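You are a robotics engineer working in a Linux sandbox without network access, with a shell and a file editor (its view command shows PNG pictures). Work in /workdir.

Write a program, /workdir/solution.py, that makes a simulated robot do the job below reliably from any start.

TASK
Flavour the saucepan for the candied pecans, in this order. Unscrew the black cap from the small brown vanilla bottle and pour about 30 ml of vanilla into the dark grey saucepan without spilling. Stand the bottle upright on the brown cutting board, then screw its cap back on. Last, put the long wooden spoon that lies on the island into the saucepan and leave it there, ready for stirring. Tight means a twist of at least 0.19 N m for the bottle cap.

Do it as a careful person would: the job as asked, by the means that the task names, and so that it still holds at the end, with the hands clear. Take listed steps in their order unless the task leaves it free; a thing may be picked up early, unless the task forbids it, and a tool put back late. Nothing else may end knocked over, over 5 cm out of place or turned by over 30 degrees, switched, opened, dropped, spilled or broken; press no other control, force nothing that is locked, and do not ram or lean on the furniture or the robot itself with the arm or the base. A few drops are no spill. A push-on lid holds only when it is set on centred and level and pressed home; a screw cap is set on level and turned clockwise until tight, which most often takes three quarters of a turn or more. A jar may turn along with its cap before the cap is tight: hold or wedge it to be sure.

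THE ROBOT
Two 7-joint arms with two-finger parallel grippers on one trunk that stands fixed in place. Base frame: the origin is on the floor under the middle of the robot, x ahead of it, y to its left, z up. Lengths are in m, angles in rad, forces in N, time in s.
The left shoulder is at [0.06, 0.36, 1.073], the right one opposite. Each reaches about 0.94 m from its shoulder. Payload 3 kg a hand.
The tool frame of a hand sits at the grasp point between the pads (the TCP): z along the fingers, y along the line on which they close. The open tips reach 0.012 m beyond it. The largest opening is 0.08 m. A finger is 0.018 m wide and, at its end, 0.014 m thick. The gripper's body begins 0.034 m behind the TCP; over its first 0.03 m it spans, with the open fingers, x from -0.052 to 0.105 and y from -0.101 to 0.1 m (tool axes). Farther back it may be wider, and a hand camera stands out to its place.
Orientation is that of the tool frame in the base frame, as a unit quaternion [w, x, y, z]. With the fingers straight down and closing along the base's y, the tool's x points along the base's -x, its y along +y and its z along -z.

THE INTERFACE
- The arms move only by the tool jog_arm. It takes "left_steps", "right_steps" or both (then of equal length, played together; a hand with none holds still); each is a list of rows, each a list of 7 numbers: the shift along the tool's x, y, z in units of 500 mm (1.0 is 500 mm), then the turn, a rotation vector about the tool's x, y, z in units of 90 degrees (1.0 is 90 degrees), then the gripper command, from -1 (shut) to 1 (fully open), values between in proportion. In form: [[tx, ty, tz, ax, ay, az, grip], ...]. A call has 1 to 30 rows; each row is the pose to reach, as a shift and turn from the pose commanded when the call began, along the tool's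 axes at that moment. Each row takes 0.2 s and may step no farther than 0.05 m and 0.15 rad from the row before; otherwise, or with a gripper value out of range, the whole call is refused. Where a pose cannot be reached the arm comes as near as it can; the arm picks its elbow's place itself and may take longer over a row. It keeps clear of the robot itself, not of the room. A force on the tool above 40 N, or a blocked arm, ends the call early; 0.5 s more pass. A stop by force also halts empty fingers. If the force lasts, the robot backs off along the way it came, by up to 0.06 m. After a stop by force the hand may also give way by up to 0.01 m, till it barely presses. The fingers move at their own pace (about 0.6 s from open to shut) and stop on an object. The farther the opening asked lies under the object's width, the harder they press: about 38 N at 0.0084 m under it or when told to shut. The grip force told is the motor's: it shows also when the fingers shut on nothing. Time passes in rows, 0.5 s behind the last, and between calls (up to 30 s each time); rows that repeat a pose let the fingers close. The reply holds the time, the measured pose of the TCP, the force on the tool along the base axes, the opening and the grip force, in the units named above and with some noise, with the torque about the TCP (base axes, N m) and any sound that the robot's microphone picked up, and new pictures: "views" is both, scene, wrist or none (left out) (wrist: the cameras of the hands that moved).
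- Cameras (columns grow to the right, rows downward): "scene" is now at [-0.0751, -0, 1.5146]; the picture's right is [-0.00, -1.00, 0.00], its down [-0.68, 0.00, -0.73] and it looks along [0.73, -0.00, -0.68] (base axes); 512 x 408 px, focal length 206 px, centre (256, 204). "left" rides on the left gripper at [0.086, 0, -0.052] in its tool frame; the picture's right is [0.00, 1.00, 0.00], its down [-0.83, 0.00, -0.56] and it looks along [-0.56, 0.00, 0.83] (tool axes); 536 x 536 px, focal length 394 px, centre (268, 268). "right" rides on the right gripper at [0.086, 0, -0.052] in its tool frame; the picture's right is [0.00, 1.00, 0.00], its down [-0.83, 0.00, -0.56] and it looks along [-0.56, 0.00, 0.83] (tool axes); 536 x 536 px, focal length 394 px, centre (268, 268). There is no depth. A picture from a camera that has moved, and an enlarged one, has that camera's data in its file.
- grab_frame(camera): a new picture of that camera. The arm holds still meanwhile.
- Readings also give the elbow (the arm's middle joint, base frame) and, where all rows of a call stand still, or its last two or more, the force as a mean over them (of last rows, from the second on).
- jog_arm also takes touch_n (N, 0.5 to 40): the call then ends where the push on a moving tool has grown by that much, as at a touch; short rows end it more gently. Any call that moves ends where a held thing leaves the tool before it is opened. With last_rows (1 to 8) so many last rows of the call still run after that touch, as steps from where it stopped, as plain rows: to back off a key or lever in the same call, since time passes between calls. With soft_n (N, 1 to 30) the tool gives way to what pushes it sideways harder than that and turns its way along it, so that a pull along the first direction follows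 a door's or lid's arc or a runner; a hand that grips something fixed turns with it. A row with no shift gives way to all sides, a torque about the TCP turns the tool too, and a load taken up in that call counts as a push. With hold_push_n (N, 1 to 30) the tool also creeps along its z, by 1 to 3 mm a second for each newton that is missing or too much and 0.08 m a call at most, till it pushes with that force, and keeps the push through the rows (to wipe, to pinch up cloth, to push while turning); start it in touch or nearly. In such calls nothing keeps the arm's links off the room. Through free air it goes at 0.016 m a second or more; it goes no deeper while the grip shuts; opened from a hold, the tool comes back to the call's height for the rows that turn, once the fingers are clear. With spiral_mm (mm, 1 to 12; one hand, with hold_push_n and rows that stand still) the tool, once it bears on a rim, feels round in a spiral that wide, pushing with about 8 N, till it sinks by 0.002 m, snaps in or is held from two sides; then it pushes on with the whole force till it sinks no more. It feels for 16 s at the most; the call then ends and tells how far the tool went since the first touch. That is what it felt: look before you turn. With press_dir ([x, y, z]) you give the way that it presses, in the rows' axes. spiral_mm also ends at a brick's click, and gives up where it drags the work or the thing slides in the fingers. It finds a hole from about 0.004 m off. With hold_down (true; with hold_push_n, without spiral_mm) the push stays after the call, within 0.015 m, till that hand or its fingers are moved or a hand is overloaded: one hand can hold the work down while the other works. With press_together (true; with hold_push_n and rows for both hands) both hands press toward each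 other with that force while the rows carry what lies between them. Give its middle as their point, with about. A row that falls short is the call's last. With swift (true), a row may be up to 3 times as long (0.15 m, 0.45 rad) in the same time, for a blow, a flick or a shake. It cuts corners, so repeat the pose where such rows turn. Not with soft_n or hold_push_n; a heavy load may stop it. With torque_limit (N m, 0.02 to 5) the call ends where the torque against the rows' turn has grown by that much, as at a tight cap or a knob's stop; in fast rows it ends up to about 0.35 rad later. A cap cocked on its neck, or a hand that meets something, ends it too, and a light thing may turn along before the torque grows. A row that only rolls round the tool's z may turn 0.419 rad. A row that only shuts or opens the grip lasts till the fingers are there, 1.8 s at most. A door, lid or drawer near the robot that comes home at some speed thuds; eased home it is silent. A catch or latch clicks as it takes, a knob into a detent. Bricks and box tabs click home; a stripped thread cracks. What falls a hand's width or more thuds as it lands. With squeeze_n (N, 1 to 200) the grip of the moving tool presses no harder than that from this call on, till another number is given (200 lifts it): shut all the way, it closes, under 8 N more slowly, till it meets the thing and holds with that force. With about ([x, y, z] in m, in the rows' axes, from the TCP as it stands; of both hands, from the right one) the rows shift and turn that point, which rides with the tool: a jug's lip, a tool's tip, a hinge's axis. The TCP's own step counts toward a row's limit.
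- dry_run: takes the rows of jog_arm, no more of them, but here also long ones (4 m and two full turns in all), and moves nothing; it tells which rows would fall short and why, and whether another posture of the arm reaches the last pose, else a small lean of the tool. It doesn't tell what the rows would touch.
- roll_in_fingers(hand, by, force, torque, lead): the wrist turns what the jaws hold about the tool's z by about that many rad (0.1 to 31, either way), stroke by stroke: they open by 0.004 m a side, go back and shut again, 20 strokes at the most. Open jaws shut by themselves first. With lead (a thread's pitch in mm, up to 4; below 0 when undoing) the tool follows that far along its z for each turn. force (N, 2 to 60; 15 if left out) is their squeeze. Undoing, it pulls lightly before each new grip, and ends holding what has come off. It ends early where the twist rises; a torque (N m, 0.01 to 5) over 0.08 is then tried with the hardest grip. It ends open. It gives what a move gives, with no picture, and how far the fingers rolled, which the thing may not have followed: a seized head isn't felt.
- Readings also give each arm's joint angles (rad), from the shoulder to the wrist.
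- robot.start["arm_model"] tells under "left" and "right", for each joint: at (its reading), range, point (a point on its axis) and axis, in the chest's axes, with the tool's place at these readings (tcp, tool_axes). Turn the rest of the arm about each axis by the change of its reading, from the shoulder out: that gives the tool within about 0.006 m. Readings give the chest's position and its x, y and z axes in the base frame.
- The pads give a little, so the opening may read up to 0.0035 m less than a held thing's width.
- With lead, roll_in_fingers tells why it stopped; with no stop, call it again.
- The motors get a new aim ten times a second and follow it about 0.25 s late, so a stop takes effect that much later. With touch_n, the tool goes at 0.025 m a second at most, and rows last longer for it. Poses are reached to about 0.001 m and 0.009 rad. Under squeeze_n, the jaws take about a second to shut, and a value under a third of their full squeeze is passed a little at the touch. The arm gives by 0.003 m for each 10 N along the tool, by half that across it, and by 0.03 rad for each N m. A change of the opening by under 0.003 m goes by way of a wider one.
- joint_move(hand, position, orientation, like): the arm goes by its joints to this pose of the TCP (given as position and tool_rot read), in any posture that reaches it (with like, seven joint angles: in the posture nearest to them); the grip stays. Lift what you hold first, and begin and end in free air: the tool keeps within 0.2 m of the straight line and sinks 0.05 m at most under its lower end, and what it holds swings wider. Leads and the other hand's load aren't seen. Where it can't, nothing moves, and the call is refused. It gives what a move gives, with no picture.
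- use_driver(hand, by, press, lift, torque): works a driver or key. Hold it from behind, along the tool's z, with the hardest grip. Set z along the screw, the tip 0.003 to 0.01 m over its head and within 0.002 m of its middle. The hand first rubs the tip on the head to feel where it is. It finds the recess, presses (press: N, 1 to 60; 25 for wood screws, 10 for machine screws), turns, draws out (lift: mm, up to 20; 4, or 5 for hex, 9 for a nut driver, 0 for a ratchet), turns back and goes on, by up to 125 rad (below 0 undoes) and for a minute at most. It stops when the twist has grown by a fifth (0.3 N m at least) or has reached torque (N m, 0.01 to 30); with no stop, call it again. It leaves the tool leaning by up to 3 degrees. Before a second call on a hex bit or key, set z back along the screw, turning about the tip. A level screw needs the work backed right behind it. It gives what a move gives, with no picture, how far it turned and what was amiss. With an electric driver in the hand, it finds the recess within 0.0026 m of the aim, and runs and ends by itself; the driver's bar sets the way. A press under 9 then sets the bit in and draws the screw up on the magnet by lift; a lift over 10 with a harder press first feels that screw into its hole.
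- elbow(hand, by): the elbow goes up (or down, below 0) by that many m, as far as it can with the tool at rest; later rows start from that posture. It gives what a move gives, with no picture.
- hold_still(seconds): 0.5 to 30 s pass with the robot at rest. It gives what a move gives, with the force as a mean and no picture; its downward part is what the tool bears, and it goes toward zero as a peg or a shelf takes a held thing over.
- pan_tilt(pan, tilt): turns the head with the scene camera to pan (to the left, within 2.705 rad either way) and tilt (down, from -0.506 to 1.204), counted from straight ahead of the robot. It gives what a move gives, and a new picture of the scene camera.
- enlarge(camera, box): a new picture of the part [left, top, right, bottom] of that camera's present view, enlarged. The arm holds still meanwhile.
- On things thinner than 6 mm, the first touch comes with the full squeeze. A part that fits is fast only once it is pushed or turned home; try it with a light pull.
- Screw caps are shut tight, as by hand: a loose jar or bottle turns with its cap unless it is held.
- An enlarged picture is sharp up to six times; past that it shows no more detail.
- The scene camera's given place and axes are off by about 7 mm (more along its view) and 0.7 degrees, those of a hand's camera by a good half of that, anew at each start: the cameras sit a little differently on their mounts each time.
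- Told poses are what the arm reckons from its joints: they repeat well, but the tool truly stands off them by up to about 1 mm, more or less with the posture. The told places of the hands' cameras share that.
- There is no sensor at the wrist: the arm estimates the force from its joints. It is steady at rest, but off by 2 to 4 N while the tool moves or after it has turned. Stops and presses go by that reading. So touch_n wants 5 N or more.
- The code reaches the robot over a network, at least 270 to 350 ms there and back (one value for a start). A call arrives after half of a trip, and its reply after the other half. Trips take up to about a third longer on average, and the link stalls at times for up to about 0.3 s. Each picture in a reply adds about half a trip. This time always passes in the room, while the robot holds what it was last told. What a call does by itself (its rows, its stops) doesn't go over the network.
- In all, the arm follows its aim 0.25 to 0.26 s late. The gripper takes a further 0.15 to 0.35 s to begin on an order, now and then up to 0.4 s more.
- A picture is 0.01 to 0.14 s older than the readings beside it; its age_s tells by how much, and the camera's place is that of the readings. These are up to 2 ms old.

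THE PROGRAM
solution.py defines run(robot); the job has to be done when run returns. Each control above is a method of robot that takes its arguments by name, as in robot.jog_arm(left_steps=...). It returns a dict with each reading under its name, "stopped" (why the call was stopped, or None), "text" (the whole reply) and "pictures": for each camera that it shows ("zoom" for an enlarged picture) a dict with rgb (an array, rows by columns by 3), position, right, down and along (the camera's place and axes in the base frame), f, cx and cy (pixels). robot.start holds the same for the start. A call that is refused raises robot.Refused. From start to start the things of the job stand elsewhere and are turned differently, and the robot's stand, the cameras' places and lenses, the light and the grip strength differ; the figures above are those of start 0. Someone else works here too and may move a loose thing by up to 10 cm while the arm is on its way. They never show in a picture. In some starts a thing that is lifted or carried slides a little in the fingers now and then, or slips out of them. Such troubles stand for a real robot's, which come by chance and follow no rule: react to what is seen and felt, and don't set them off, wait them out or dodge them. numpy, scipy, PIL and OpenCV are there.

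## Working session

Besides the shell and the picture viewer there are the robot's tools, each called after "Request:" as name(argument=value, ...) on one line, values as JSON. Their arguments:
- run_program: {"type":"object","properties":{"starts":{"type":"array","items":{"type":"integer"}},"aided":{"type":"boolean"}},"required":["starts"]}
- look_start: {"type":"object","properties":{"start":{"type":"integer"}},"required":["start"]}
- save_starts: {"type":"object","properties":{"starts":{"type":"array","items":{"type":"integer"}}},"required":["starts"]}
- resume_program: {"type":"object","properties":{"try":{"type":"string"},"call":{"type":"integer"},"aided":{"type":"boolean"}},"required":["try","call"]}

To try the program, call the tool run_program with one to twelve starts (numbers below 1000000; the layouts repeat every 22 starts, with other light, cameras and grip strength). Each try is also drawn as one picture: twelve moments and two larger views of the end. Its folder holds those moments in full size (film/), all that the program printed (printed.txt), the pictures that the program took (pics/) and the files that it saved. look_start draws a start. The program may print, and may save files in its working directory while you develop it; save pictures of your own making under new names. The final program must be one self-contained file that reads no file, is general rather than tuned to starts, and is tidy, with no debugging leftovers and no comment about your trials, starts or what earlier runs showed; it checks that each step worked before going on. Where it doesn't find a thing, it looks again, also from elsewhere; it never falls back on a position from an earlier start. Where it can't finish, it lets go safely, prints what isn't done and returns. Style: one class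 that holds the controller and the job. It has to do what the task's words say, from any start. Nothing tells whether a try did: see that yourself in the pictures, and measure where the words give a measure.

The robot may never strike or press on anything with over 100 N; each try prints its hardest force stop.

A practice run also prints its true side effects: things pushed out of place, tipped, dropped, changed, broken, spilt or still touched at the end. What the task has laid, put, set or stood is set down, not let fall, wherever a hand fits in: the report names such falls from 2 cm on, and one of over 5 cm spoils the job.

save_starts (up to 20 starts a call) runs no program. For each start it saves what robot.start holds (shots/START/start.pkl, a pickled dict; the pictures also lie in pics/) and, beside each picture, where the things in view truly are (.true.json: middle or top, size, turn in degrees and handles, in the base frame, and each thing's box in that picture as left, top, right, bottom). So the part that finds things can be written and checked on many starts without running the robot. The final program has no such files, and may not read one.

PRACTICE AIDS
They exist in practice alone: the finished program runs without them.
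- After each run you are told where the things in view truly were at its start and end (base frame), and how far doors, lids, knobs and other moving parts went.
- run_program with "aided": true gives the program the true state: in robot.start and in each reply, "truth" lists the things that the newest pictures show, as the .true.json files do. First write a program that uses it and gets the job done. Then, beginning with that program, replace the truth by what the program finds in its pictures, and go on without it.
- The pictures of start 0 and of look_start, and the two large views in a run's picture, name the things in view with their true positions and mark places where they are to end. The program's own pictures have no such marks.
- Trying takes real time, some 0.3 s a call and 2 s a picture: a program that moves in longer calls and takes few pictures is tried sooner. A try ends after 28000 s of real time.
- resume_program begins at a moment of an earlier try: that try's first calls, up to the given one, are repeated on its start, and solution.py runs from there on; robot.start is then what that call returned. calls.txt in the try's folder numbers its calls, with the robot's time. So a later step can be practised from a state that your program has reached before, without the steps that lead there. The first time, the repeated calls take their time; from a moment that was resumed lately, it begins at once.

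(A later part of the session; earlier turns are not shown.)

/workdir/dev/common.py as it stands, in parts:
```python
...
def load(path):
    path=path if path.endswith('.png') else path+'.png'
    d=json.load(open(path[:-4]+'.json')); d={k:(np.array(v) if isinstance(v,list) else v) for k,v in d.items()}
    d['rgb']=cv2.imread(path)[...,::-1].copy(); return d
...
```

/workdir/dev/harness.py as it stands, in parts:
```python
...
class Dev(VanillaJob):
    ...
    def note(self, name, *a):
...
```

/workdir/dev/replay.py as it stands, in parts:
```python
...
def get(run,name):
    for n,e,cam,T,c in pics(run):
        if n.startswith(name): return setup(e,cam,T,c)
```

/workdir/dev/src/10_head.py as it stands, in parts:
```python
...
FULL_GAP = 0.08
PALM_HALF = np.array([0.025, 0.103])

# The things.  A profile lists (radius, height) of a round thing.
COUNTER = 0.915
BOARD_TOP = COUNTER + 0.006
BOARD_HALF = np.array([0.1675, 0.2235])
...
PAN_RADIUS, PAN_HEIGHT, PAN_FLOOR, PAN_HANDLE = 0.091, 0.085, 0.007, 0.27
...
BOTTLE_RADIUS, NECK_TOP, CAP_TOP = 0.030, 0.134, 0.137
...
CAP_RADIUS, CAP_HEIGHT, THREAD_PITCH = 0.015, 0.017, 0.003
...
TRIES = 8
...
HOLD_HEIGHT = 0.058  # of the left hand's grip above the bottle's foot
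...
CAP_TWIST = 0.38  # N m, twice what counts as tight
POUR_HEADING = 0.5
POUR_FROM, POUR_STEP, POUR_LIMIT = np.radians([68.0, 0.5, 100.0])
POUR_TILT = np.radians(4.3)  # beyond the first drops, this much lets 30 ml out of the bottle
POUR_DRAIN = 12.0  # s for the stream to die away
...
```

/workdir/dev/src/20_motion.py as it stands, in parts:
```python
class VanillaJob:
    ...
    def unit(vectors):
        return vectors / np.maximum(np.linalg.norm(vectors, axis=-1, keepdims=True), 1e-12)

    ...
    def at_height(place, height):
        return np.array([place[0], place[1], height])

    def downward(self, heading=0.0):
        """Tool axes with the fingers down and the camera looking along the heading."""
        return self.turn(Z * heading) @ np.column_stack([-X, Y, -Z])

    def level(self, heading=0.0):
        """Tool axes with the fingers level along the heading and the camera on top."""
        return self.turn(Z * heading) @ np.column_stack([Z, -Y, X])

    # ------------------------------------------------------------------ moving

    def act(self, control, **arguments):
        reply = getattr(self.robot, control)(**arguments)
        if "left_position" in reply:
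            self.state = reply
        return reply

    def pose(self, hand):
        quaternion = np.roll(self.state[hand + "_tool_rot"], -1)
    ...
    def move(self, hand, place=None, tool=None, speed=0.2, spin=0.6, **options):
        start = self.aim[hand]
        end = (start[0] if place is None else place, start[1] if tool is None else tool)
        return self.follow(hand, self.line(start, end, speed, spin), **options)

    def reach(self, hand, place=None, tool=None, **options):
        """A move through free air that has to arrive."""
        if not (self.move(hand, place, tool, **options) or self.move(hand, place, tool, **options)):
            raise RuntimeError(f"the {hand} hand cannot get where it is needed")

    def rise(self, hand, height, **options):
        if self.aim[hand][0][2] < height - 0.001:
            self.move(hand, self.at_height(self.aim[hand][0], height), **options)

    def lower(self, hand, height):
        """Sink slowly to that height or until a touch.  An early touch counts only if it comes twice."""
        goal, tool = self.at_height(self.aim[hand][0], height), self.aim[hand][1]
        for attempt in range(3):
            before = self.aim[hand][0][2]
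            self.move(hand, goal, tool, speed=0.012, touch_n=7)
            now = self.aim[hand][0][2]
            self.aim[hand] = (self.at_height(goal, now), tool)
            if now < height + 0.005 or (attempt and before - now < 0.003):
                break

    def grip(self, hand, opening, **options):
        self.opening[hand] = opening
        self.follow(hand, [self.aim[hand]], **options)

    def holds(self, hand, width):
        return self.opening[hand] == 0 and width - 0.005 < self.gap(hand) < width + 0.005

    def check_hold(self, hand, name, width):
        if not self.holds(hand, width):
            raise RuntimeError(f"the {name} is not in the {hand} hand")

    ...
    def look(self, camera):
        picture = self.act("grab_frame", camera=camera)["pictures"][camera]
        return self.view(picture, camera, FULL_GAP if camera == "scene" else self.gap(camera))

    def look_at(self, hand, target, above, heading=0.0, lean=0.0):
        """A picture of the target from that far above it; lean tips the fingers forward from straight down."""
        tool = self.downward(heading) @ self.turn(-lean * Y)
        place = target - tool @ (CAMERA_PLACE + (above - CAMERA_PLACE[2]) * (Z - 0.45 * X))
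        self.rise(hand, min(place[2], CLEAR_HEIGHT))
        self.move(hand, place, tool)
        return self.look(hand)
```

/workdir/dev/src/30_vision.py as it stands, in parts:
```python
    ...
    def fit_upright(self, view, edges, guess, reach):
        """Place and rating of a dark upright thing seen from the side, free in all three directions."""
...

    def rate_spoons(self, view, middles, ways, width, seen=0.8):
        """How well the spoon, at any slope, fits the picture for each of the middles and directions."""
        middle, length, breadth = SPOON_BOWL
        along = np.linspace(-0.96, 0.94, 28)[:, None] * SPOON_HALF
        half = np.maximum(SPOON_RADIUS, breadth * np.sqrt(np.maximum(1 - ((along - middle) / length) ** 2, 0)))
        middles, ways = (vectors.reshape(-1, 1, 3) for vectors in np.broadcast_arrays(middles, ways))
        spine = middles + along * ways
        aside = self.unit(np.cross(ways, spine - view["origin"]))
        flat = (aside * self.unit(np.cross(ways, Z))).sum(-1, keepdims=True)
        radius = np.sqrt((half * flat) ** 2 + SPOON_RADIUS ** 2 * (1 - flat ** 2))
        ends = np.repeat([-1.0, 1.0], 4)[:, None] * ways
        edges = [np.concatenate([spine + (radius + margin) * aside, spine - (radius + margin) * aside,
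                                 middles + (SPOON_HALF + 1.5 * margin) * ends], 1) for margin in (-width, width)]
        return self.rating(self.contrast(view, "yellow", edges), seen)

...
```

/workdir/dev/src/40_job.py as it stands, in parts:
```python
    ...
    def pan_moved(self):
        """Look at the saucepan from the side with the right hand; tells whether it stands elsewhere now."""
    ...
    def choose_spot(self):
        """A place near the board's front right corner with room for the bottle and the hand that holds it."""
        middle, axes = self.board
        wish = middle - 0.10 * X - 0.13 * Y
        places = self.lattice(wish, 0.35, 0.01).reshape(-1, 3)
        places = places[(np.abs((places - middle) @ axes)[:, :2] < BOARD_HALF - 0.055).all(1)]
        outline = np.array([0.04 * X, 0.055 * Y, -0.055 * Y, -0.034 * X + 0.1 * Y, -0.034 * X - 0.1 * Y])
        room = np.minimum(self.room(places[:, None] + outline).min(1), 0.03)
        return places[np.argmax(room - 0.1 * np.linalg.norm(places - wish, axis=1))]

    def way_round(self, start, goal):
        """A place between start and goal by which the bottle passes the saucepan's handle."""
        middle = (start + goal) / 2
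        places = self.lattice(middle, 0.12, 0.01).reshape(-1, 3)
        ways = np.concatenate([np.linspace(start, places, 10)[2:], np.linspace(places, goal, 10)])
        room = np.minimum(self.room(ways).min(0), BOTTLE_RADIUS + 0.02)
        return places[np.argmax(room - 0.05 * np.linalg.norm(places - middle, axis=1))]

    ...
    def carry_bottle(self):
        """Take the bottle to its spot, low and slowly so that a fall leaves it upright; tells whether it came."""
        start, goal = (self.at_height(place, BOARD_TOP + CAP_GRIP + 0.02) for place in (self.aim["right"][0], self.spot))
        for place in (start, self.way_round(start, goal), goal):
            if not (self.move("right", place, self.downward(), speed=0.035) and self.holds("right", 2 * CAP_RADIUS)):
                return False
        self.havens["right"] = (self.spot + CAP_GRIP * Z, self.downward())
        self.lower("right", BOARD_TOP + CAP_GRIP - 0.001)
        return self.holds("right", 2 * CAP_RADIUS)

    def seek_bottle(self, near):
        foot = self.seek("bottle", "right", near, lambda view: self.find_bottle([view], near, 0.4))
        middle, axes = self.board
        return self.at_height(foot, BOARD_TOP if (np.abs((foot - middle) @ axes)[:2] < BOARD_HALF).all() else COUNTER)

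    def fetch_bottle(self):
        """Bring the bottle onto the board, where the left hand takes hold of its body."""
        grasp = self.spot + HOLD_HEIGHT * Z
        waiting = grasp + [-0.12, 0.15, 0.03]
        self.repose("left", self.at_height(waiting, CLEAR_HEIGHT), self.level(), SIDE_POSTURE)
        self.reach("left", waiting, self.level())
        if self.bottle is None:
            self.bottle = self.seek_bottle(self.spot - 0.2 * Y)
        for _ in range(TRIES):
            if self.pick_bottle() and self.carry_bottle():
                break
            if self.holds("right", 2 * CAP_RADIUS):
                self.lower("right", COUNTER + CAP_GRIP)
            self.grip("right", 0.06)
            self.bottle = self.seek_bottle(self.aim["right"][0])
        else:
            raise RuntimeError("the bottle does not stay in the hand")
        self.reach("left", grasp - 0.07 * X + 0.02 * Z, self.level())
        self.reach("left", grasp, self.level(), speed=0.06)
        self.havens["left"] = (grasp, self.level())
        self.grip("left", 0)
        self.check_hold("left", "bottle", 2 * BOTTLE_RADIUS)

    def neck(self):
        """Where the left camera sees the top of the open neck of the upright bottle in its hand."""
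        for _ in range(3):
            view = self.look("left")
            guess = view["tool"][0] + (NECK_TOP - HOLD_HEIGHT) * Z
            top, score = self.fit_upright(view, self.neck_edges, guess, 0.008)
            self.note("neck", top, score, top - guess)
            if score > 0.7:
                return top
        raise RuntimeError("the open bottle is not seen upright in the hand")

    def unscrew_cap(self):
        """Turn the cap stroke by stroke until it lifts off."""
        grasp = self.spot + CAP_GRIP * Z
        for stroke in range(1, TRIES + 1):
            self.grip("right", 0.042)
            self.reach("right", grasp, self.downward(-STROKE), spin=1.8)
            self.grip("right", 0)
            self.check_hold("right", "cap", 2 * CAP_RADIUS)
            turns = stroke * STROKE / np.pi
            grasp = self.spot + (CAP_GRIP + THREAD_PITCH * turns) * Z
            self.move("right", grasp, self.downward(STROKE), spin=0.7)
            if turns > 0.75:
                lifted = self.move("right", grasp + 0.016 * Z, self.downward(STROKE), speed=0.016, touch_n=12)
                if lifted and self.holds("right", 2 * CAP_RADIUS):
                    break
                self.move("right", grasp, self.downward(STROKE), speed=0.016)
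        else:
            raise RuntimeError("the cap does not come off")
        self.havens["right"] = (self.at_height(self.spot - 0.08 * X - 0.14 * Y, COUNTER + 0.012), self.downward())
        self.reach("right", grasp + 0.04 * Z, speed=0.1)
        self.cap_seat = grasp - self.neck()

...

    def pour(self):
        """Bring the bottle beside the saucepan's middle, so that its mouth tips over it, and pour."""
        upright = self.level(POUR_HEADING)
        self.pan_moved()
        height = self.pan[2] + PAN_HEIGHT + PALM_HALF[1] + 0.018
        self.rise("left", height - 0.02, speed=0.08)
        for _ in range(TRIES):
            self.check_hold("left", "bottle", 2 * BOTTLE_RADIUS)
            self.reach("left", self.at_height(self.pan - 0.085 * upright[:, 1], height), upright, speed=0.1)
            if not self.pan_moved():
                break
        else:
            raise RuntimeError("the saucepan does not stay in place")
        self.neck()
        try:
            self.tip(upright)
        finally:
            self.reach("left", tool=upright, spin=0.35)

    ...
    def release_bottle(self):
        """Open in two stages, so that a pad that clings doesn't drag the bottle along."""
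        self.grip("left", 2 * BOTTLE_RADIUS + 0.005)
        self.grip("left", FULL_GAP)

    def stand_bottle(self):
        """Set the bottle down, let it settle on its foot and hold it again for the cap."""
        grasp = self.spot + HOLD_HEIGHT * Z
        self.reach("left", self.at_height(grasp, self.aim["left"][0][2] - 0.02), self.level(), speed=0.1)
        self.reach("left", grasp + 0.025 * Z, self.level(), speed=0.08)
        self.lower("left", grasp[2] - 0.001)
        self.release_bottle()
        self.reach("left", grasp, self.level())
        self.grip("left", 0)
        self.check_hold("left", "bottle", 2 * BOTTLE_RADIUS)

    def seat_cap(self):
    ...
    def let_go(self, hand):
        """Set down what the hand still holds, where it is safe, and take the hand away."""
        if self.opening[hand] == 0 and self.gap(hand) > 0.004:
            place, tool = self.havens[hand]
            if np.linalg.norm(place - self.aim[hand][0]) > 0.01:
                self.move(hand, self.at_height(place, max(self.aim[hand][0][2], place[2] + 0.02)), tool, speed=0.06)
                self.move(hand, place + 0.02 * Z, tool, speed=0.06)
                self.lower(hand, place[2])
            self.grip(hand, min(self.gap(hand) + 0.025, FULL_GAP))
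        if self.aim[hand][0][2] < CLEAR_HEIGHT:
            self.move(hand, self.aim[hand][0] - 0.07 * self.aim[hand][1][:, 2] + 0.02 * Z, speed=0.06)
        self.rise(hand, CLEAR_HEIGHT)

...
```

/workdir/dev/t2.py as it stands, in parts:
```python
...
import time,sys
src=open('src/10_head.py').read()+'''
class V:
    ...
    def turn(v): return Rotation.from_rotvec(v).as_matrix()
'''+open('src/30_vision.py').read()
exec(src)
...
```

```bash
cd /workdir/dev; cat replay.py; cat common.py; python3 - <<'E'
import json,glob,numpy as np
for s in range(22):
    T={}
    for f in glob.glob(f'/workdir/shots/{s}/pics/*.true.json'):
        d=json.load(open(f)); d=d if isinstance(d,list) else d.get('things',d)
        for t in d: T[t['name']]=t
    b=[t for n,t in T.items() if 'board' in n][0]; c=b.get('centre') or b.get('top'); v=T['vanilla bottle']['centre']; sp=T['wooden spoon']
    f=lambda p: round(float(np.hypot(p[0]-.06,p[1]+.36)),3)
    print(s,c[:2],round(b['yaw']),'spot',f([c[0]-.1,c[1]-.13]),f([c[0]-.1125,c[1]-.1685]),'bottle',v[:2],f(v),'spoon',sp['centre'][:2],round(sp['yaw']))
E
```

```text
import sys,glob,pickle,types,importlib.util
sys.path.insert(0,'/workdir/dev')
from common import *
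np.set_printoptions(precision=4,suppress=True,linewidth=200)
src=''.join(open(f).read() for f in sorted(glob.glob('/workdir/dev/src/*.py')))+open('/workdir/dev/harness.py').read()
M=types.ModuleType('M'); exec(src,M.__dict__); M.OUT=sys.stdout
globals().update({k:v for k,v in M.__dict__.items() if k.isupper()})
def pics(run):
    """yield (name, job, view, truth) for each picture of a run"""
    d='/workdir/runs/'+run; log=pickle.load(open(d+'/log.pkl','rb'))
    fs=[f for f in sorted(glob.glob(d+'/pics/*.png')) if '/000_' not in f]
    P={f:json.load(open(f[:-4]+'.json')) for f in fs}; T={}
    for e in log:
        for t in (e['truth'] or [])[::-1]: T[t['name']]=t
        for c,cam in e['cams'].items():
            f=next(f for f in fs if f.endswith(c+'.png') and np.allclose(P[f]['position'],cam['position'],atol=2e-4)); fs=fs[fs.index(f)+1:] if len(e['cams'])==1 else [g for g in fs if g!=f]
            yield f.split('/')[-1][:-4],e,dict(cam,file=f),dict(T),c
def setup(e,cam,T,c):
    job=M.Dev(types.SimpleNamespace(start=e['state'])); job.mount=e['mount']; job.aim=e['aim']; job.truth=T
    job.__dict__.update(e.get('known',{}))
    cam=dict(cam,rgb=cv2.imread(cam['file'])[...,::-1].copy())
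    if 'saucepan' in T:
        t=T['saucepan']; y=np.radians(t['yaw']); job.truepan=np.array([t['centre'][0]-0.0885*np.cos(y),t['centre'][1]-0.0885*np.sin(y),0.921])
        if getattr(job,'pan',None) is None: job.pan=job.truepan
    return job,job.view(cam,c,e['state'].get(c+'_finger_gap',0.08))
def get(run,name):
    for n,e,cam,T,c in pics(run):
        if n.startswith(name): return setup(e,cam,T,c)
import json,pickle,numpy as np,glob
def truth(s):
    T={}
    for c in ('scene','left','right'):
        for t in json.load(open(f'/workdir/shots/{s}/pics/000_{c}.true.json'))['things']:
            T.setdefault(t['name'],t)
    return T
def start(s): return pickle.load(open(f'/workdir/shots/{s}/start.pkl','rb'))
import cv2
def mosaic(ims,cols,path,scale=1.0):
    ims=[cv2.resize(i,None,fx=scale,fy=scale,interpolation=cv2.INTER_AREA if scale<1 else cv2.INTER_CUBIC) if scale!=1 else i for i in ims]
    h=max(i.shape[0] for i in ims);w=max(i.shape[1] for i in ims)
    rows=(len(ims)+cols-1)//cols
    M=np.zeros((rows*h,cols*w,3),np.uint8)
    for k,i in enumerate(ims):
        if i.ndim==2: i=np.dstack([i]*3)
        M[k//cols*h:k//cols*h+i.shape[0],k%cols*w:k%cols*w+i.shape[1]]=i
    cv2.imwrite(path,M[...,::-1])
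def load(path):
    path=path if path.endswith('.png') else path+'.png'
    d=json.load(open(path[:-4]+'.json')); d={k:(np.array(v) if isinstance(v,list) else v) for k,v in d.items()}
    d['rgb']=cv2.imread(path)[...,::-1].copy(); return d
def proj(pic,p):
    d=np.array(p)-pic['position']; z=d@pic['along']
    return np.stack([pic['cx']+pic['f']*(d@pic['right'])/z,pic['cy']+pic['f']*(d@pic['down'])/z],-1)
def rectify(pic,origin,eu,ev,w,h,res):
    u,v=np.meshgrid(np.arange(w),np.arange(h))
    P=np.array(origin)+res*(u[...,None]*np.array(eu)+v[...,None]*np.array(ev))
    uv=proj(pic,P).astype(np.float32)-0.5
    return cv2.remap(pic['rgb'],uv[...,0],uv[...,1],cv2.INTER_CUBIC)
def grid(im,step,big=5):
    im=im.copy(); o=im.copy()
    for k,x in enumerate(range(0,im.shape[1],step)): cv2.line(o,(x,0),(x,im.shape[0]),(255,0,0) if k%big==0 else (0,255,255),1)
    for k,x in enumerate(range(0,im.shape[0],step)): cv2.line(o,(0,x),(im.shape[1],x),(255,0,0) if k%big==0 else (0,255,255),1)
    return cv2.addWeighted(im,.7,o,.3,0)
0 [0.822, 0.056] 90 spot 0.721 0.695 bottle [0.687, -0.226] 0.641 spoon [0.6, 0.139] -85
1 [0.772, 0.156] 90 spot 0.724 0.693 bottle [0.733, -0.29] 0.677 spoon [0.538, 0.113] -81
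2 [0.772, 0.156] 90 spot 0.724 0.693 bottle [0.637, -0.217] 0.594 spoon [0.55, 0.18] 90
3 [0.722, 0.106] 90 spot 0.655 0.625 bottle [0.53, -0.287] 0.476 spoon [0.479, 0.231] -94
4 [0.772, 0.156] 90 spot 0.724 0.693 bottle [0.598, -0.192] 0.564 spoon [0.546, 0.205] -78
5 [0.772, 0.106] 90 spot 0.698 0.669 bottle [0.708, -0.226] 0.662 spoon [0.554, 0.117] 83
6 [0.772, 0.056] 90 spot 0.676 0.649 bottle [0.536, -0.238] 0.491 spoon [0.55, 0.08] 90
7 [0.822, 0.106] 90 spot 0.742 0.714 bottle [0.747, -0.241] 0.697 spoon [0.579, 0.048] 90
8 [0.822, 0.156] 90 spot 0.766 0.737 bottle [0.698, -0.15] 0.672 spoon [0.593, 0.223] 88
9 [0.572, 0.106] 90 spot 0.532 0.498 bottle [0.543, -0.182] 0.515 spoon [0.34, 0.072] 95
10 [0.772, 0.156] 90 spot 0.724 0.693 bottle [0.591, -0.11] 0.587 spoon [0.529, 0.26] 94
11 [0.822, 0.106] 90 spot 0.742 0.714 bottle [0.665, -0.176] 0.632 spoon [0.6, 0.13] 90
12 [0.822, 0.056] 90 spot 0.721 0.695 bottle [0.733, -0.229] 0.686 spoon [0.6, 0.08] 90
13 [0.772, 0.106] 90 spot 0.698 0.669 bottle [0.538, -0.075] 0.557 spoon [0.55, 0.13] 90
14 [0.722, 0.106] 89 spot 0.655 0.625 bottle [0.601, -0.172] 0.573 spoon [0.5, 0.13] 90
15 [0.772, 0.106] 90 spot 0.698 0.669 bottle [0.741, -0.178] 0.705 spoon [0.55, 0.13] 90
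16 [0.722, 0.106] 90 spot 0.655 0.625 bottle [0.497, -0.072] 0.523 spoon [0.5, 0.13] 90
17 [0.772, 0.056] 90 spot 0.676 0.649 bottle [0.556, -0.224] 0.514 spoon [0.527, 0.124] -85
18 [0.772, 0.056] 90 spot 0.676 0.649 bottle [0.583, -0.247] 0.535 spoon [0.545, -0.029] -100
19 [0.772, 0.156] 90 spot 0.724 0.693 bottle [0.555, -0.072] 0.573 spoon [0.55, 0.18] 90
20 [0.822, 0.106] 90 spot 0.742 0.714 bottle [0.69, -0.271] 0.636 spoon [0.578, 0.291] -95
21 [0.672, 0.206] 90 spot 0.672 0.638 bottle [0.62, -0.271] 0.567 spoon [0.455, 0.182] -82
```

```bash
cd /workdir/dev; ls ../runs/020_start21/pics | grep png | tr '\n' ' '; ./mos 3 0.6 020_start21 f04 f05 f06 f07 f08 f09; 
```

```text
000_left.png 000_right.png 000_scene.png 002_left.png 007_right.png 010_right.png 043_left.png 047_right.png 052_left.png 053_left.png 054_left.png 
```

View /tmp/a.png

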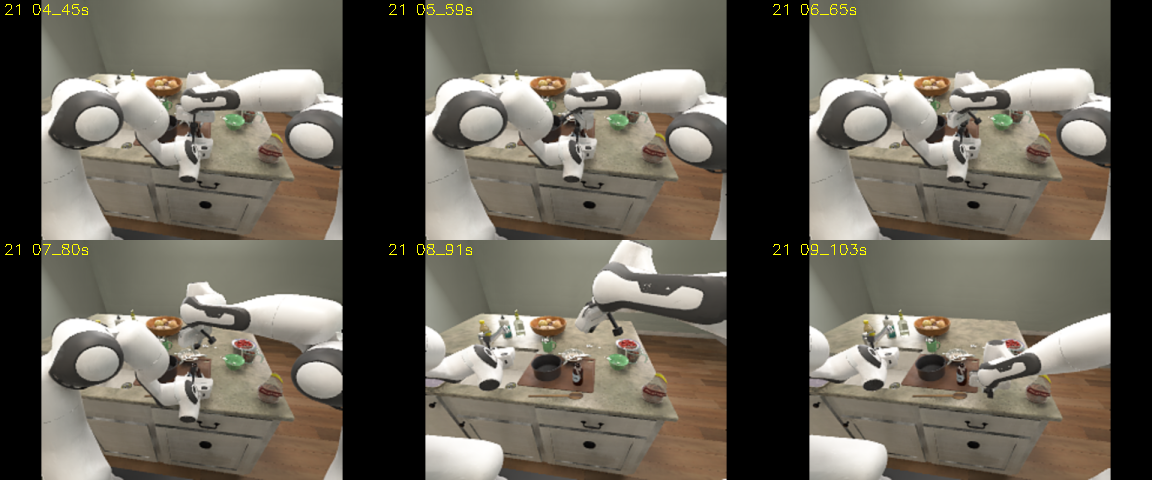

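```bash
cd /workdir/dev; python3 - <<'E'
import re
def sub(f,a,b):
    s=open(f).read(); assert s.count(a)==1,(f,a,s.count(a)); open(f,'w').write(s.replace(a,b))
H,M,V,J='src/10_head.py','src/20_motion.py','src/30_vision.py','src/40_job.py'
sub(H,"PALM_HALF = np.array([0.025, 0.103])\n","""PALM_HALF = np.array([0.025, 0.103])
SHOULDERS = {"left": np.array([0.06, 0.36, 1.073]), "right": np.array([0.06, -0.36, 1.073])}
WRIST = 0.28  # from the TCP back to the wrist
STRETCH = 0.815  # from the shoulder to the wrist, with the elbow still bent
""")
sub(M,'''    # ------------------------------------------------------------------ moving
''','''    def drawn_in(self, hand, places, tool):
        """The places, drawn level toward the shoulder as far as the arm would be overstretched there."""
        arm = places - WRIST * tool[:, 2] - SHOULDERS[hand]
        level = arm * (X + Y)
        most = np.sqrt(np.maximum(STRETCH ** 2 - arm[..., 2:] ** 2, 0.04))
        return places - np.maximum(np.linalg.norm(level, axis=-1, keepdims=True) - most, 0) * self.unit(level)

    # ------------------------------------------------------------------ moving
''')
sub(M,'''    def rise(self, hand, height, **options):
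        if self.aim[hand][0][2] < height - 0.001:
            self.move(hand, self.at_height(self.aim[hand][0], height), **options)
''','''    def carry(self, hand, place, tool=None, **options):
        """A move with a load; tells whether the hand arrived and still has it."""
        gap = self.gap(hand)
        return self.move(hand, place, tool, **options) and self.gap(hand) > gap - 0.004

    def rise(self, hand, height, **options):
        place, tool = self.aim[hand]
        if place[2] < height - 0.001:
            self.move(hand, self.drawn_in(hand, self.at_height(place, height), tool), **options)
''')
sub(M,'''        goal, tool = self.at_height(self.aim[hand][0], height), self.aim[hand][1]
        for attempt''','''        goal, tool, gap = self.at_height(self.aim[hand][0], height), self.aim[hand][1], self.gap(hand)
        for attempt''')
sub(M,"if now < height + 0.005 or (attempt and before - now < 0.003):","if now < height + 0.005 or (attempt and before - now < 0.003) or self.gap(hand) < gap - 0.004:")
sub(M,"        self.move(hand, place, tool)\n        return self.look(hand)","        self.move(hand, self.drawn_in(hand, place, tool), tool)\n        return self.look(hand)")
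sub(J,'''        return places[np.argmax(room - 0.1 * np.linalg.norm(places - wish, axis=1))]
''','''        above = places + (CAP_TOP + 0.045) * Z
        too_far = np.linalg.norm(above - self.drawn_in("right", above, self.downward()), axis=1)
        return places[np.argmax(room - too_far - 0.1 * np.linalg.norm(places - wish, axis=1))]
''')
sub(J,'''        for place in (start, self.way_round(start, goal), goal):
            if not (self.move("right", place, self.downward(), speed=0.035) and self.holds("right", 2 * CAP_RADIUS)):
                return False
''','''        for place in (start, self.way_round(start, goal), goal):
            if not self.carry("right", place, self.downward(), speed=0.035):
                return False
''')
sub(J,'''    def fetch_bottle(self):
        """Bring the bottle onto the board, where the left hand takes hold of its body."""
        grasp = self.spot + HOLD_HEIGHT * Z
        waiting = grasp + [-0.12, 0.15, 0.03]
''','''    def approach_bottle(self, foot):
        """Bring the open left hand round the body of the standing bottle, from the front."""
        grasp = foot + HOLD_HEIGHT * Z
        self.reach("left", grasp - 0.07 * X + 0.02 * Z, self.level())
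        self.reach("left", grasp, self.level(), speed=0.06)

    def hold_bottle(self):
        self.havens["left"] = self.aim["left"]
        self.grip("left", 0)
        self.check_hold("left", "bottle", 2 * BOTTLE_RADIUS)

    def fetch_bottle(self):
        """Bring the bottle onto the board, where the left hand takes hold of its body."""
        waiting = self.spot + [-0.12, 0.15, HOLD_HEIGHT + 0.03]
''')
sub(J,'''        self.reach("left", grasp - 0.07 * X + 0.02 * Z, self.level())
        self.reach("left", grasp, self.level(), speed=0.06)
        self.havens["left"] = (grasp, self.level())
        self.grip("left", 0)
        self.check_hold("left", "bottle", 2 * BOTTLE_RADIUS)

    def neck(self):
        """Where the left camera sees the top of the open neck of the upright bottle in its hand."""
        for _ in range(3):
            view = self.look("left")
            guess = view["tool"][0] + (NECK_TOP - HOLD_HEIGHT) * Z
            top, score = self.fit_upright(view, self.neck_edges, guess, 0.008)
            self.note("neck", top, score, top - guess)
            if score > 0.7:
                return top
''','''        self.approach_bottle(self.spot)
        self.hold_bottle()

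    def neck(self):
        for _ in range(3):
            top = self.find_neck(self.look("left"))
            if top is not None:
                return top
''')
sub(V,'''    def rate_spoons(''','''    def find_neck(self, view):
        """Top of the open neck of the bottle that is upright between the level fingers, or None."""
        guess = view["tool"][0] + (NECK_TOP - HOLD_HEIGHT) * Z
        top, score = self.fit_upright(view, self.neck_edges, guess, 0.008)
        self.note("neck", top, score, top - guess)
        return top if score > 0.7 else None

    def rate_spoons(''')
sub(J,"COUNTER + 0.012), self.downward())","COUNTER + 0.015), self.downward())")
sub(J,'''    def pour(self):
        """Bring the bottle beside the saucepan's middle, so that its mouth tips over it, and pour."""
        upright = self.level(POUR_HEADING)
        self.pan_moved()
        height = self.pan[2] + PAN_HEIGHT + PALM_HALF[1] + 0.018
        self.rise("left", height - 0.02, speed=0.08)
        for _ in range(TRIES):
            self.check_hold("left", "bottle", 2 * BOTTLE_RADIUS)
            self.reach("left", self.at_height(self.pan - 0.085 * upright[:, 1], height), upright, speed=0.1)
            if not self.pan_moved():
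                break
        else:
            raise RuntimeError("the saucepan does not stay in place")
        self.neck()
''','''    def regain_bottle(self):
        """Back off from the open bottle that slid out of the left hand, and take it again where it stands."""
        if self.gap("left") > 0.004:
            self.lower("left", BOARD_TOP + HOLD_HEIGHT)
        self.release_bottle()
        place, tool = self.aim["left"]
        self.reach("left", place - 0.1 * tool[:, 2] + 0.02 * Z, speed=0.06)
        self.approach_bottle(self.seek_bottle(place))
        self.reach("left", self.at_height(self.neck(), self.aim["left"][0][2]), speed=0.03)
        self.hold_bottle()
        self.pan_moved()

    def pour(self):
        """Bring the bottle beside the saucepan's middle, so that its mouth tips over it, and pour."""
        upright = self.level(POUR_HEADING)
        self.pan_moved()
        for _ in range(TRIES):
            lifted = self.at_height(self.aim["left"][0], POUR_HEIGHT - 0.02)
            beside = self.at_height(self.pan - 0.085 * upright[:, 1], POUR_HEIGHT)
            if not (self.carry("left", lifted, speed=0.08) and self.carry("left", beside, upright, speed=0.1)
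                    and self.find_neck(self.look("left")) is not None):
                self.stand_bottle()
            elif not self.pan_moved():
                break
        else:
            raise RuntimeError("the bottle does not get to the saucepan")
''')
sub(H,"POUR_HEADING = 0.5\n","POUR_HEADING = 0.5\nPOUR_HEIGHT = BOARD_TOP + PAN_HEIGHT + PALM_HALF[1] + 0.018  # the tipped hand clears the rim\n")
sub(J,'''        self.reach("left", self.at_height(grasp, self.aim["left"][0][2] - 0.02), self.level(), speed=0.1)
        self.reach("left", grasp + 0.025 * Z, self.level(), speed=0.08)
        self.lower("left", grasp[2] - 0.001)
        self.release_bottle()
        self.reach("left", grasp, self.level())
        self.grip("left", 0)
        self.check_hold("left", "bottle", 2 * BOTTLE_RADIUS)
''','''        for _ in range(TRIES):
            if not self.holds("left", 2 * BOTTLE_RADIUS):
                self.regain_bottle()
            start = self.aim["left"][0]
            height = max(start[2] - 0.02, grasp[2] + 0.015)
            way = [self.at_height(start, max(start[2], height)), self.at_height(grasp, height),
                   self.at_height(grasp, min(height, grasp[2] + 0.025))]
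            if all(self.carry("left", place, self.level(), speed=0.08) for place in way):
                self.lower("left", grasp[2] - 0.001)
                if self.holds("left", 2 * BOTTLE_RADIUS):
                    break
        else:
            raise RuntimeError("the bottle does not get to the board")
        self.release_bottle()
        self.reach("left", grasp, self.level())
        self.hold_bottle()
''')
sub(J,"self.grip(hand, min(self.gap(hand) + 0.025, FULL_GAP))","self.grip(hand, min(self.gap(hand) + 0.02, FULL_GAP))")
E
cat > ed.py <<'E'
H,M,V,J='src/10_head.py','src/20_motion.py','src/30_vision.py','src/40_job.py'
def sub(f,a,b):
    s=open(f).read(); assert s.count(a)==1,(f,a,s.count(a)); open(f,'w').write(s.replace(a,b))
def method(f,name,new):
    import re
    s=open(f).read(); m=re.search(r'    def '+name+r'\(.*?(?=\n    def |\n    @|\n    # ---|\Z)',s,re.S); assert m,name
    open(f,'w').write(s[:m.start()]+new+s[m.end():])
E
./build
```

```text
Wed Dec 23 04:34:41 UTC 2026
```

Request:
run_program(starts=[0,2,4,7,8,9,10,11,12,15,18,21], aided=true)

```text
start 0: the program ran to its end; ended at 266 s after 127 calls; force stops 0; side effects: none; picture: runs/021_start0/film.png
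truly, at the start (base frame, m): vanilla bottle middle [0.687, -0.226, 0.982], turned -179.0 degrees; saucepan middle [0.798, 0.039, 0.988], turned -80.0 degrees; cutting board top [0.822, 0.056, 0.921], turned 90.0 degrees; wooden spoon middle [0.6, 0.139, 0.921], turned -85.0 degrees; bottle cap middle [0.687, -0.226, 1.044], turned -179.0 degrees
truly, at the end (base frame, m): vanilla bottle middle [0.724, -0.078, 0.988], turned -180.0 degrees; saucepan middle [0.798, 0.039, 0.988], turned -80.0 degrees; cutting board top [0.822, 0.056, 0.921], turned 90.0 degrees; wooden spoon middle [0.601, 0.139, 0.921], turned -85.0 degrees; bottle cap middle [0.724, -0.078, 1.05], turned -123.0 degrees; cutting board middle [0.822, 0.056, 0.918], turned 89.0 degrees
truly, parts that move: island top drawer slides from 0 (shut) to 390 (open) mm: 0 at the start, 0 to 0 on the way, 0 at the end
Stopped: the saucepan is out of reach. Not done: putting the spoon into the saucepan.

start 2: the program ran to its end; ended at 325 s after 146 calls; force stops 0; side effects: none; picture: runs/021_start2/film.png
truly, at the start (base frame, m): vanilla bottle middle [0.637, -0.217, 0.982], turned 120.0 degrees; saucepan middle [0.748, 0.139, 0.988], turned -80.0 degrees; cutting board top [0.772, 0.156, 0.921], turned 90.0 degrees; wooden spoon middle [0.55, 0.18, 0.921], turned 90.0 degrees; bottle cap middle [0.637, -0.217, 1.044], turned 120.0 degrees; bag of pecans middle [0.61, -0.365, 0.97]
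truly, at the end (base frame, m): vanilla bottle middle [0.664, 0.028, 0.988], turned 120.0 degrees; saucepan middle [0.748, 0.139, 0.988], turned -80.0 degrees; cutting board top [0.772, 0.156, 0.921], turned 90.0 degrees; wooden spoon middle [0.681, 0.218, 0.994], turned 14.0 degrees; bottle cap middle [0.664, 0.028, 1.05], turned 173.0 degrees
truly, parts that move: island top drawer slides from 0 (shut) to 390 (open) mm: 0 at the start, 0 to 0 on the way, 0 at the end

start 4: the program ran to its end; ended at 285 s after 127 calls; force stops 0; side effects: none; picture: runs/021_start4/film.png
truly, at the start (base frame, m): vanilla bottle middle [0.598, -0.192, 0.982], turned 84.0 degrees; saucepan middle [0.748, 0.139, 0.988], turned -80.0 degrees; cutting board top [0.772, 0.156, 0.921], turned 90.0 degrees; wooden spoon middle [0.546, 0.205, 0.921], turned -78.0 degrees; bottle cap middle [0.598, -0.192, 1.044], turned 84.0 degrees; bag of pecans middle [0.61, -0.365, 0.97]
truly, at the end (base frame, m): vanilla bottle middle [0.67, 0.022, 0.988], turned 86.0 degrees; saucepan middle [0.748, 0.139, 0.988], turned -80.0 degrees; cutting board top [0.772, 0.156, 0.921], turned 90.0 degrees; wooden spoon middle [0.721, 0.277, 0.994], turned -75.0 degrees; bottle cap middle [0.67, 0.022, 1.05], turned 146.0 degrees
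truly, parts that move: island top drawer slides from 0 (shut) to 390 (open) mm: 0 at the start, 0 to 0 on the way, 0 at the end

start 7: the program ran to its end; ended at 280 s after 129 calls; force stops 0; side effects: none; picture: runs/021_start7/film.png
truly, at the start (base frame, m): vanilla bottle middle [0.747, -0.241, 0.982], turned 93.0 degrees; saucepan middle [0.798, 0.089, 0.988], turned -80.0 degrees; cutting board top [0.822, 0.106, 0.921], turned 90.0 degrees; wooden spoon middle [0.579, 0.048, 0.921], turned 90.0 degrees; bottle cap middle [0.747, -0.241, 1.044], turned 93.0 degrees; bag of pecans middle [0.66, -0.415, 0.97]
truly, at the end (base frame, m): vanilla bottle middle [0.718, -0.011, 0.988], turned 91.0 degrees; saucepan middle [0.798, 0.089, 0.988], turned -80.0 degrees; cutting board top [0.822, 0.106, 0.921], turned 90.0 degrees; wooden spoon middle [0.578, 0.049, 0.921], turned 90.0 degrees; bottle cap middle [0.718, -0.011, 1.05], turned 149.0 degrees; cutting board middle [0.822, 0.106, 0.918], turned 89.0 degrees; patterned bowl middle [0.946, 0.039, 0.946], turned 100.0 degrees; teaspoon middle [0.945, 0.085, 0.956], turned -77.0 degrees
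truly, parts that move: island top drawer slides from 0 (shut) to 390 (open) mm: 0 at the start, 0 to 0 on the way, 0 at the end
Stopped: the saucepan is out of reach. Not done: putting the spoon into the saucepan.

start 8: the program ran to its end; ended at 282 s after 126 calls; force stops 0; side effects: none; picture: runs/021_start8/film.png
truly, at the start (base frame, m): vanilla bottle middle [0.698, -0.15, 0.982], turned 142.0 degrees; saucepan middle [0.798, 0.139, 0.988], turned -80.0 degrees; cutting board top [0.822, 0.156, 0.921], turned 90.0 degrees; wooden spoon middle [0.593, 0.223, 0.921], turned 88.0 degrees; bottle cap middle [0.698, -0.15, 1.044], turned 142.0 degrees; bag of pecans middle [0.66, -0.365, 0.97]
truly, at the end (base frame, m): vanilla bottle middle [0.712, 0.006, 0.988], turned 141.0 degrees; saucepan middle [0.798, 0.139, 0.988], turned -80.0 degrees; cutting board top [0.822, 0.156, 0.921], turned 90.0 degrees; wooden spoon middle [0.732, 0.215, 0.994], turned 14.0 degrees; bottle cap middle [0.712, 0.006, 1.05], turned -163.0 degrees
truly, parts that move: island top drawer slides from 0 (shut) to 390 (open) mm: 0 at the start, 0 to 0 on the way, 0 at the end

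start 9: the program ran to its end; ended at 272 s after 122 calls; force stops 0; side effects: none; picture: runs/021_start9/film.png
truly, at the start (base frame, m): vanilla bottle middle [0.543, -0.182, 0.982], turned 168.0 degrees; saucepan middle [0.548, 0.089, 0.988], turned -80.0 degrees; cutting board top [0.572, 0.106, 0.921], turned 90.0 degrees; wooden spoon middle [0.34, 0.072, 0.921], turned 95.0 degrees; bottle cap middle [0.543, -0.182, 1.044], turned 168.0 degrees; sugar spoon middle [0.656, -0.234, 0.962], turned -88.0 degrees; small green bowl middle [0.656, -0.262, 0.949], turned 90.0 degrees
truly, at the end (base frame, m): vanilla bottle middle [0.467, -0.021, 0.988], turned 161.0 degrees; saucepan middle [0.549, 0.089, 0.988], turned -79.0 degrees; cutting board top [0.572, 0.106, 0.921], turned 90.0 degrees; wooden spoon middle [0.484, 0.165, 0.993], turned 15.0 degrees; bottle cap middle [0.467, -0.021, 1.05], turned -143.0 degrees
truly, parts that move: island top drawer slides from 0 (shut) to 390 (open) mm: 0 at the start, 0 to 0 on the way, 0 at the end

start 10: the program ran to its end; ended at 293 s after 133 calls; force stops 0; side effects: none; picture: runs/021_start10/film.png
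truly, at the start (base frame, m): vanilla bottle middle [0.591, -0.11, 0.982], turned -98.0 degrees; saucepan middle [0.748, 0.139, 0.988], turned -80.0 degrees; cutting board top [0.772, 0.156, 0.921], turned 90.0 degrees; wooden spoon middle [0.529, 0.26, 0.921], turned 94.0 degrees; bottle cap middle [0.591, -0.11, 1.044], turned -98.0 degrees
truly, at the end (base frame, m): vanilla bottle middle [0.675, 0.024, 0.988], turned -101.0 degrees; saucepan middle [0.748, 0.139, 0.988], turned -80.0 degrees; cutting board top [0.772, 0.156, 0.921], turned 90.0 degrees; wooden spoon middle [0.679, 0.212, 0.995], turned 14.0 degrees; bottle cap middle [0.675, 0.024, 1.05], turned -43.0 degrees
truly, parts that move: island top drawer slides from 0 (shut) to 390 (open) mm: 0 at the start, 0 to 0 on the way, 0 at the end

start 11: the program ran to its end; ended at 285 s after 127 calls; force stops 0; side effects: none; picture: runs/021_start11/film.png
truly, at the start (base frame, m): vanilla bottle middle [0.665, -0.176, 0.982], turned 2.0 degrees; saucepan middle [0.798, 0.089, 0.988], turned -80.0 degrees; cutting board top [0.822, 0.106, 0.921], turned 90.0 degrees; wooden spoon middle [0.6, 0.13, 0.921], turned 90.0 degrees; bottle cap middle [0.665, -0.176, 1.044], turned 2.0 degrees; bag of pecans middle [0.66, -0.415, 0.97]
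truly, at the end (base frame, m): vanilla bottle middle [0.715, -0.022, 0.988], turned 12.0 degrees; saucepan middle [0.798, 0.089, 0.988], turned -80.0 degrees; cutting board top [0.822, 0.106, 0.921], turned 90.0 degrees; wooden spoon middle [0.756, 0.218, 0.992], turned -59.0 degrees; bottle cap middle [0.715, -0.022, 1.05], turned 59.0 degrees
truly, parts that move: island top drawer slides from 0 (shut) to 390 (open) mm: 0 at the start, 0 to 0 on the way, 0 at the end

start 12: the program ran to its end; ended at 276 s after 129 calls; force stops 0; side effects: none; picture: runs/021_start12/film.png
truly, at the start (base frame, m): vanilla bottle middle [0.733, -0.229, 0.982], turned 117.0 degrees; saucepan middle [0.798, 0.039, 0.988], turned -80.0 degrees; cutting board top [0.822, 0.056, 0.921], turned 90.0 degrees; wooden spoon middle [0.6, 0.08, 0.921], turned 90.0 degrees; bottle cap middle [0.733, -0.229, 1.044], turned 117.0 degrees; bag of pecans middle [0.66, -0.465, 0.97]
truly, at the end (base frame, m): vanilla bottle middle [0.719, -0.068, 0.988], turned 129.0 degrees; saucepan middle [0.798, 0.039, 0.988], turned -80.0 degrees; cutting board top [0.822, 0.056, 0.921], turned 90.0 degrees; wooden spoon middle [0.601, 0.08, 0.921], turned 90.0 degrees; bottle cap middle [0.719, -0.068, 1.05], turned 174.0 degrees; cutting board middle [0.822, 0.056, 0.918], turned 89.0 degrees; patterned bowl middle [0.946, -0.011, 0.946], turned 100.0 degrees; teaspoon middle [0.945, 0.035, 0.956], turned -77.0 degrees
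truly, parts that move: island top drawer slides from 0 (shut) to 390 (open) mm: 0 at the start, 0 to 0 on the way, 0 at the end
Stopped: the saucepan is out of reach. Not done: putting the spoon into the saucepan.

start 15: the program ran to its end; ended at 291 s after 128 calls; force stops 0; side effects: none; picture: runs/021_start15/film.png
truly, at the start (base frame, m): vanilla bottle middle [0.741, -0.178, 0.982], turned -10.0 degrees; saucepan middle [0.748, 0.089, 0.988], turned -80.0 degrees; cutting board top [0.772, 0.106, 0.921], turned 90.0 degrees; wooden spoon middle [0.55, 0.13, 0.921], turned 90.0 degrees; bottle cap middle [0.741, -0.178, 1.044], turned -10.0 degrees; bag of pecans middle [0.61, -0.415, 0.97]
truly, at the end (base frame, m): vanilla bottle middle [0.667, -0.023, 0.988], turned -8.0 degrees; saucepan middle [0.748, 0.089, 0.988], turned -80.0 degrees; cutting board top [0.772, 0.106, 0.921], turned 90.0 degrees; wooden spoon middle [0.682, 0.167, 0.994], turned 14.0 degrees; bottle cap middle [0.667, -0.023, 1.05], turned 49.0 degrees
truly, parts that move: island top drawer slides from 0 (shut) to 390 (open) mm: 0 at the start, 0 to 0 on the way, 0 at the end

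start 18: the program ran to its end; ended at 282 s after 122 calls; force stops 0; side effects: none; picture: runs/021_start18/film.png
truly, at the start (base frame, m): vanilla bottle middle [0.583, -0.247, 0.982], turned -157.0 degrees; saucepan middle [0.748, 0.039, 0.988], turned -80.0 degrees; cutting board top [0.772, 0.056, 0.921], turned 90.0 degrees; wooden spoon middle [0.545, -0.029, 0.921], turned -100.0 degrees; bottle cap middle [0.583, -0.247, 1.044], turned -157.0 degrees; bag of pecans middle [0.61, -0.465, 0.97]; small green bowl middle [0.856, -0.313, 0.949], turned 90.0 degrees; sugar spoon middle [0.856, -0.285, 0.962], turned -88.0 degrees
truly, at the end (base frame, m): vanilla bottle middle [0.663, -0.075, 0.988], turned -155.0 degrees; saucepan middle [0.748, 0.039, 0.988], turned -80.0 degrees; cutting board top [0.772, 0.056, 0.921], turned 90.0 degrees; wooden spoon middle [0.744, 0.181, 0.995], turned -105.0 degrees; bottle cap middle [0.663, -0.075, 1.05], turned -93.0 degrees
truly, parts that move: island top drawer slides from 0 (shut) to 390 (open) mm: 0 at the start, 0 to 0 on the way, 0 at the end

start 21: the program ran to its end; ended at 201 s after 91 calls; force stops 0; side effects: none; picture: runs/021_start21/film.png
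truly, at the start (base frame, m): vanilla bottle middle [0.62, -0.271, 0.982], turned -128.0 degrees; saucepan middle [0.648, 0.189, 0.988], turned -80.0 degrees; cutting board top [0.672, 0.206, 0.921], turned 90.0 degrees; wooden spoon middle [0.455, 0.182, 0.921], turned -82.0 degrees; bottle cap middle [0.62, -0.271, 1.044], turned -128.0 degrees; bag of pecans middle [0.51, -0.315, 0.97]
truly, at the end (base frame, m): vanilla bottle middle [0.569, 0.074, 0.988], turned -128.0 degrees; saucepan middle [0.648, 0.189, 0.988], turned -80.0 degrees; wooden spoon middle [0.455, 0.182, 0.921], turned -82.0 degrees; bottle cap middle [0.49, -0.065, 0.923], turned 144.0 degrees; bag of pecans middle [0.51, -0.315, 0.97]; cutting board middle [0.672, 0.206, 0.918], turned 89.0 degrees; sugar spoon middle [0.756, -0.135, 0.962], turned -88.0 degrees; small green bowl middle [0.756, -0.163, 0.949], turned 90.0 degrees; patterned bowl middle [0.796, 0.139, 0.946], turned 100.0 degrees; teaspoon middle [0.795, 0.185, 0.956], turned -77.0 degrees; island top drawer middle [0.604, -0.02, 0.752], slid to 0.0 (shut 0.0, open 0.39)
truly, parts that move: island top drawer slides from 0 (shut) to 390 (open) mm: 0 at the start, 0 to 0 on the way, 0 at the end
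Stopped: the bottle does not get to the board. Not done: standing the bottle on the board, screwing the cap on, putting the spoon into the saucepan.
```

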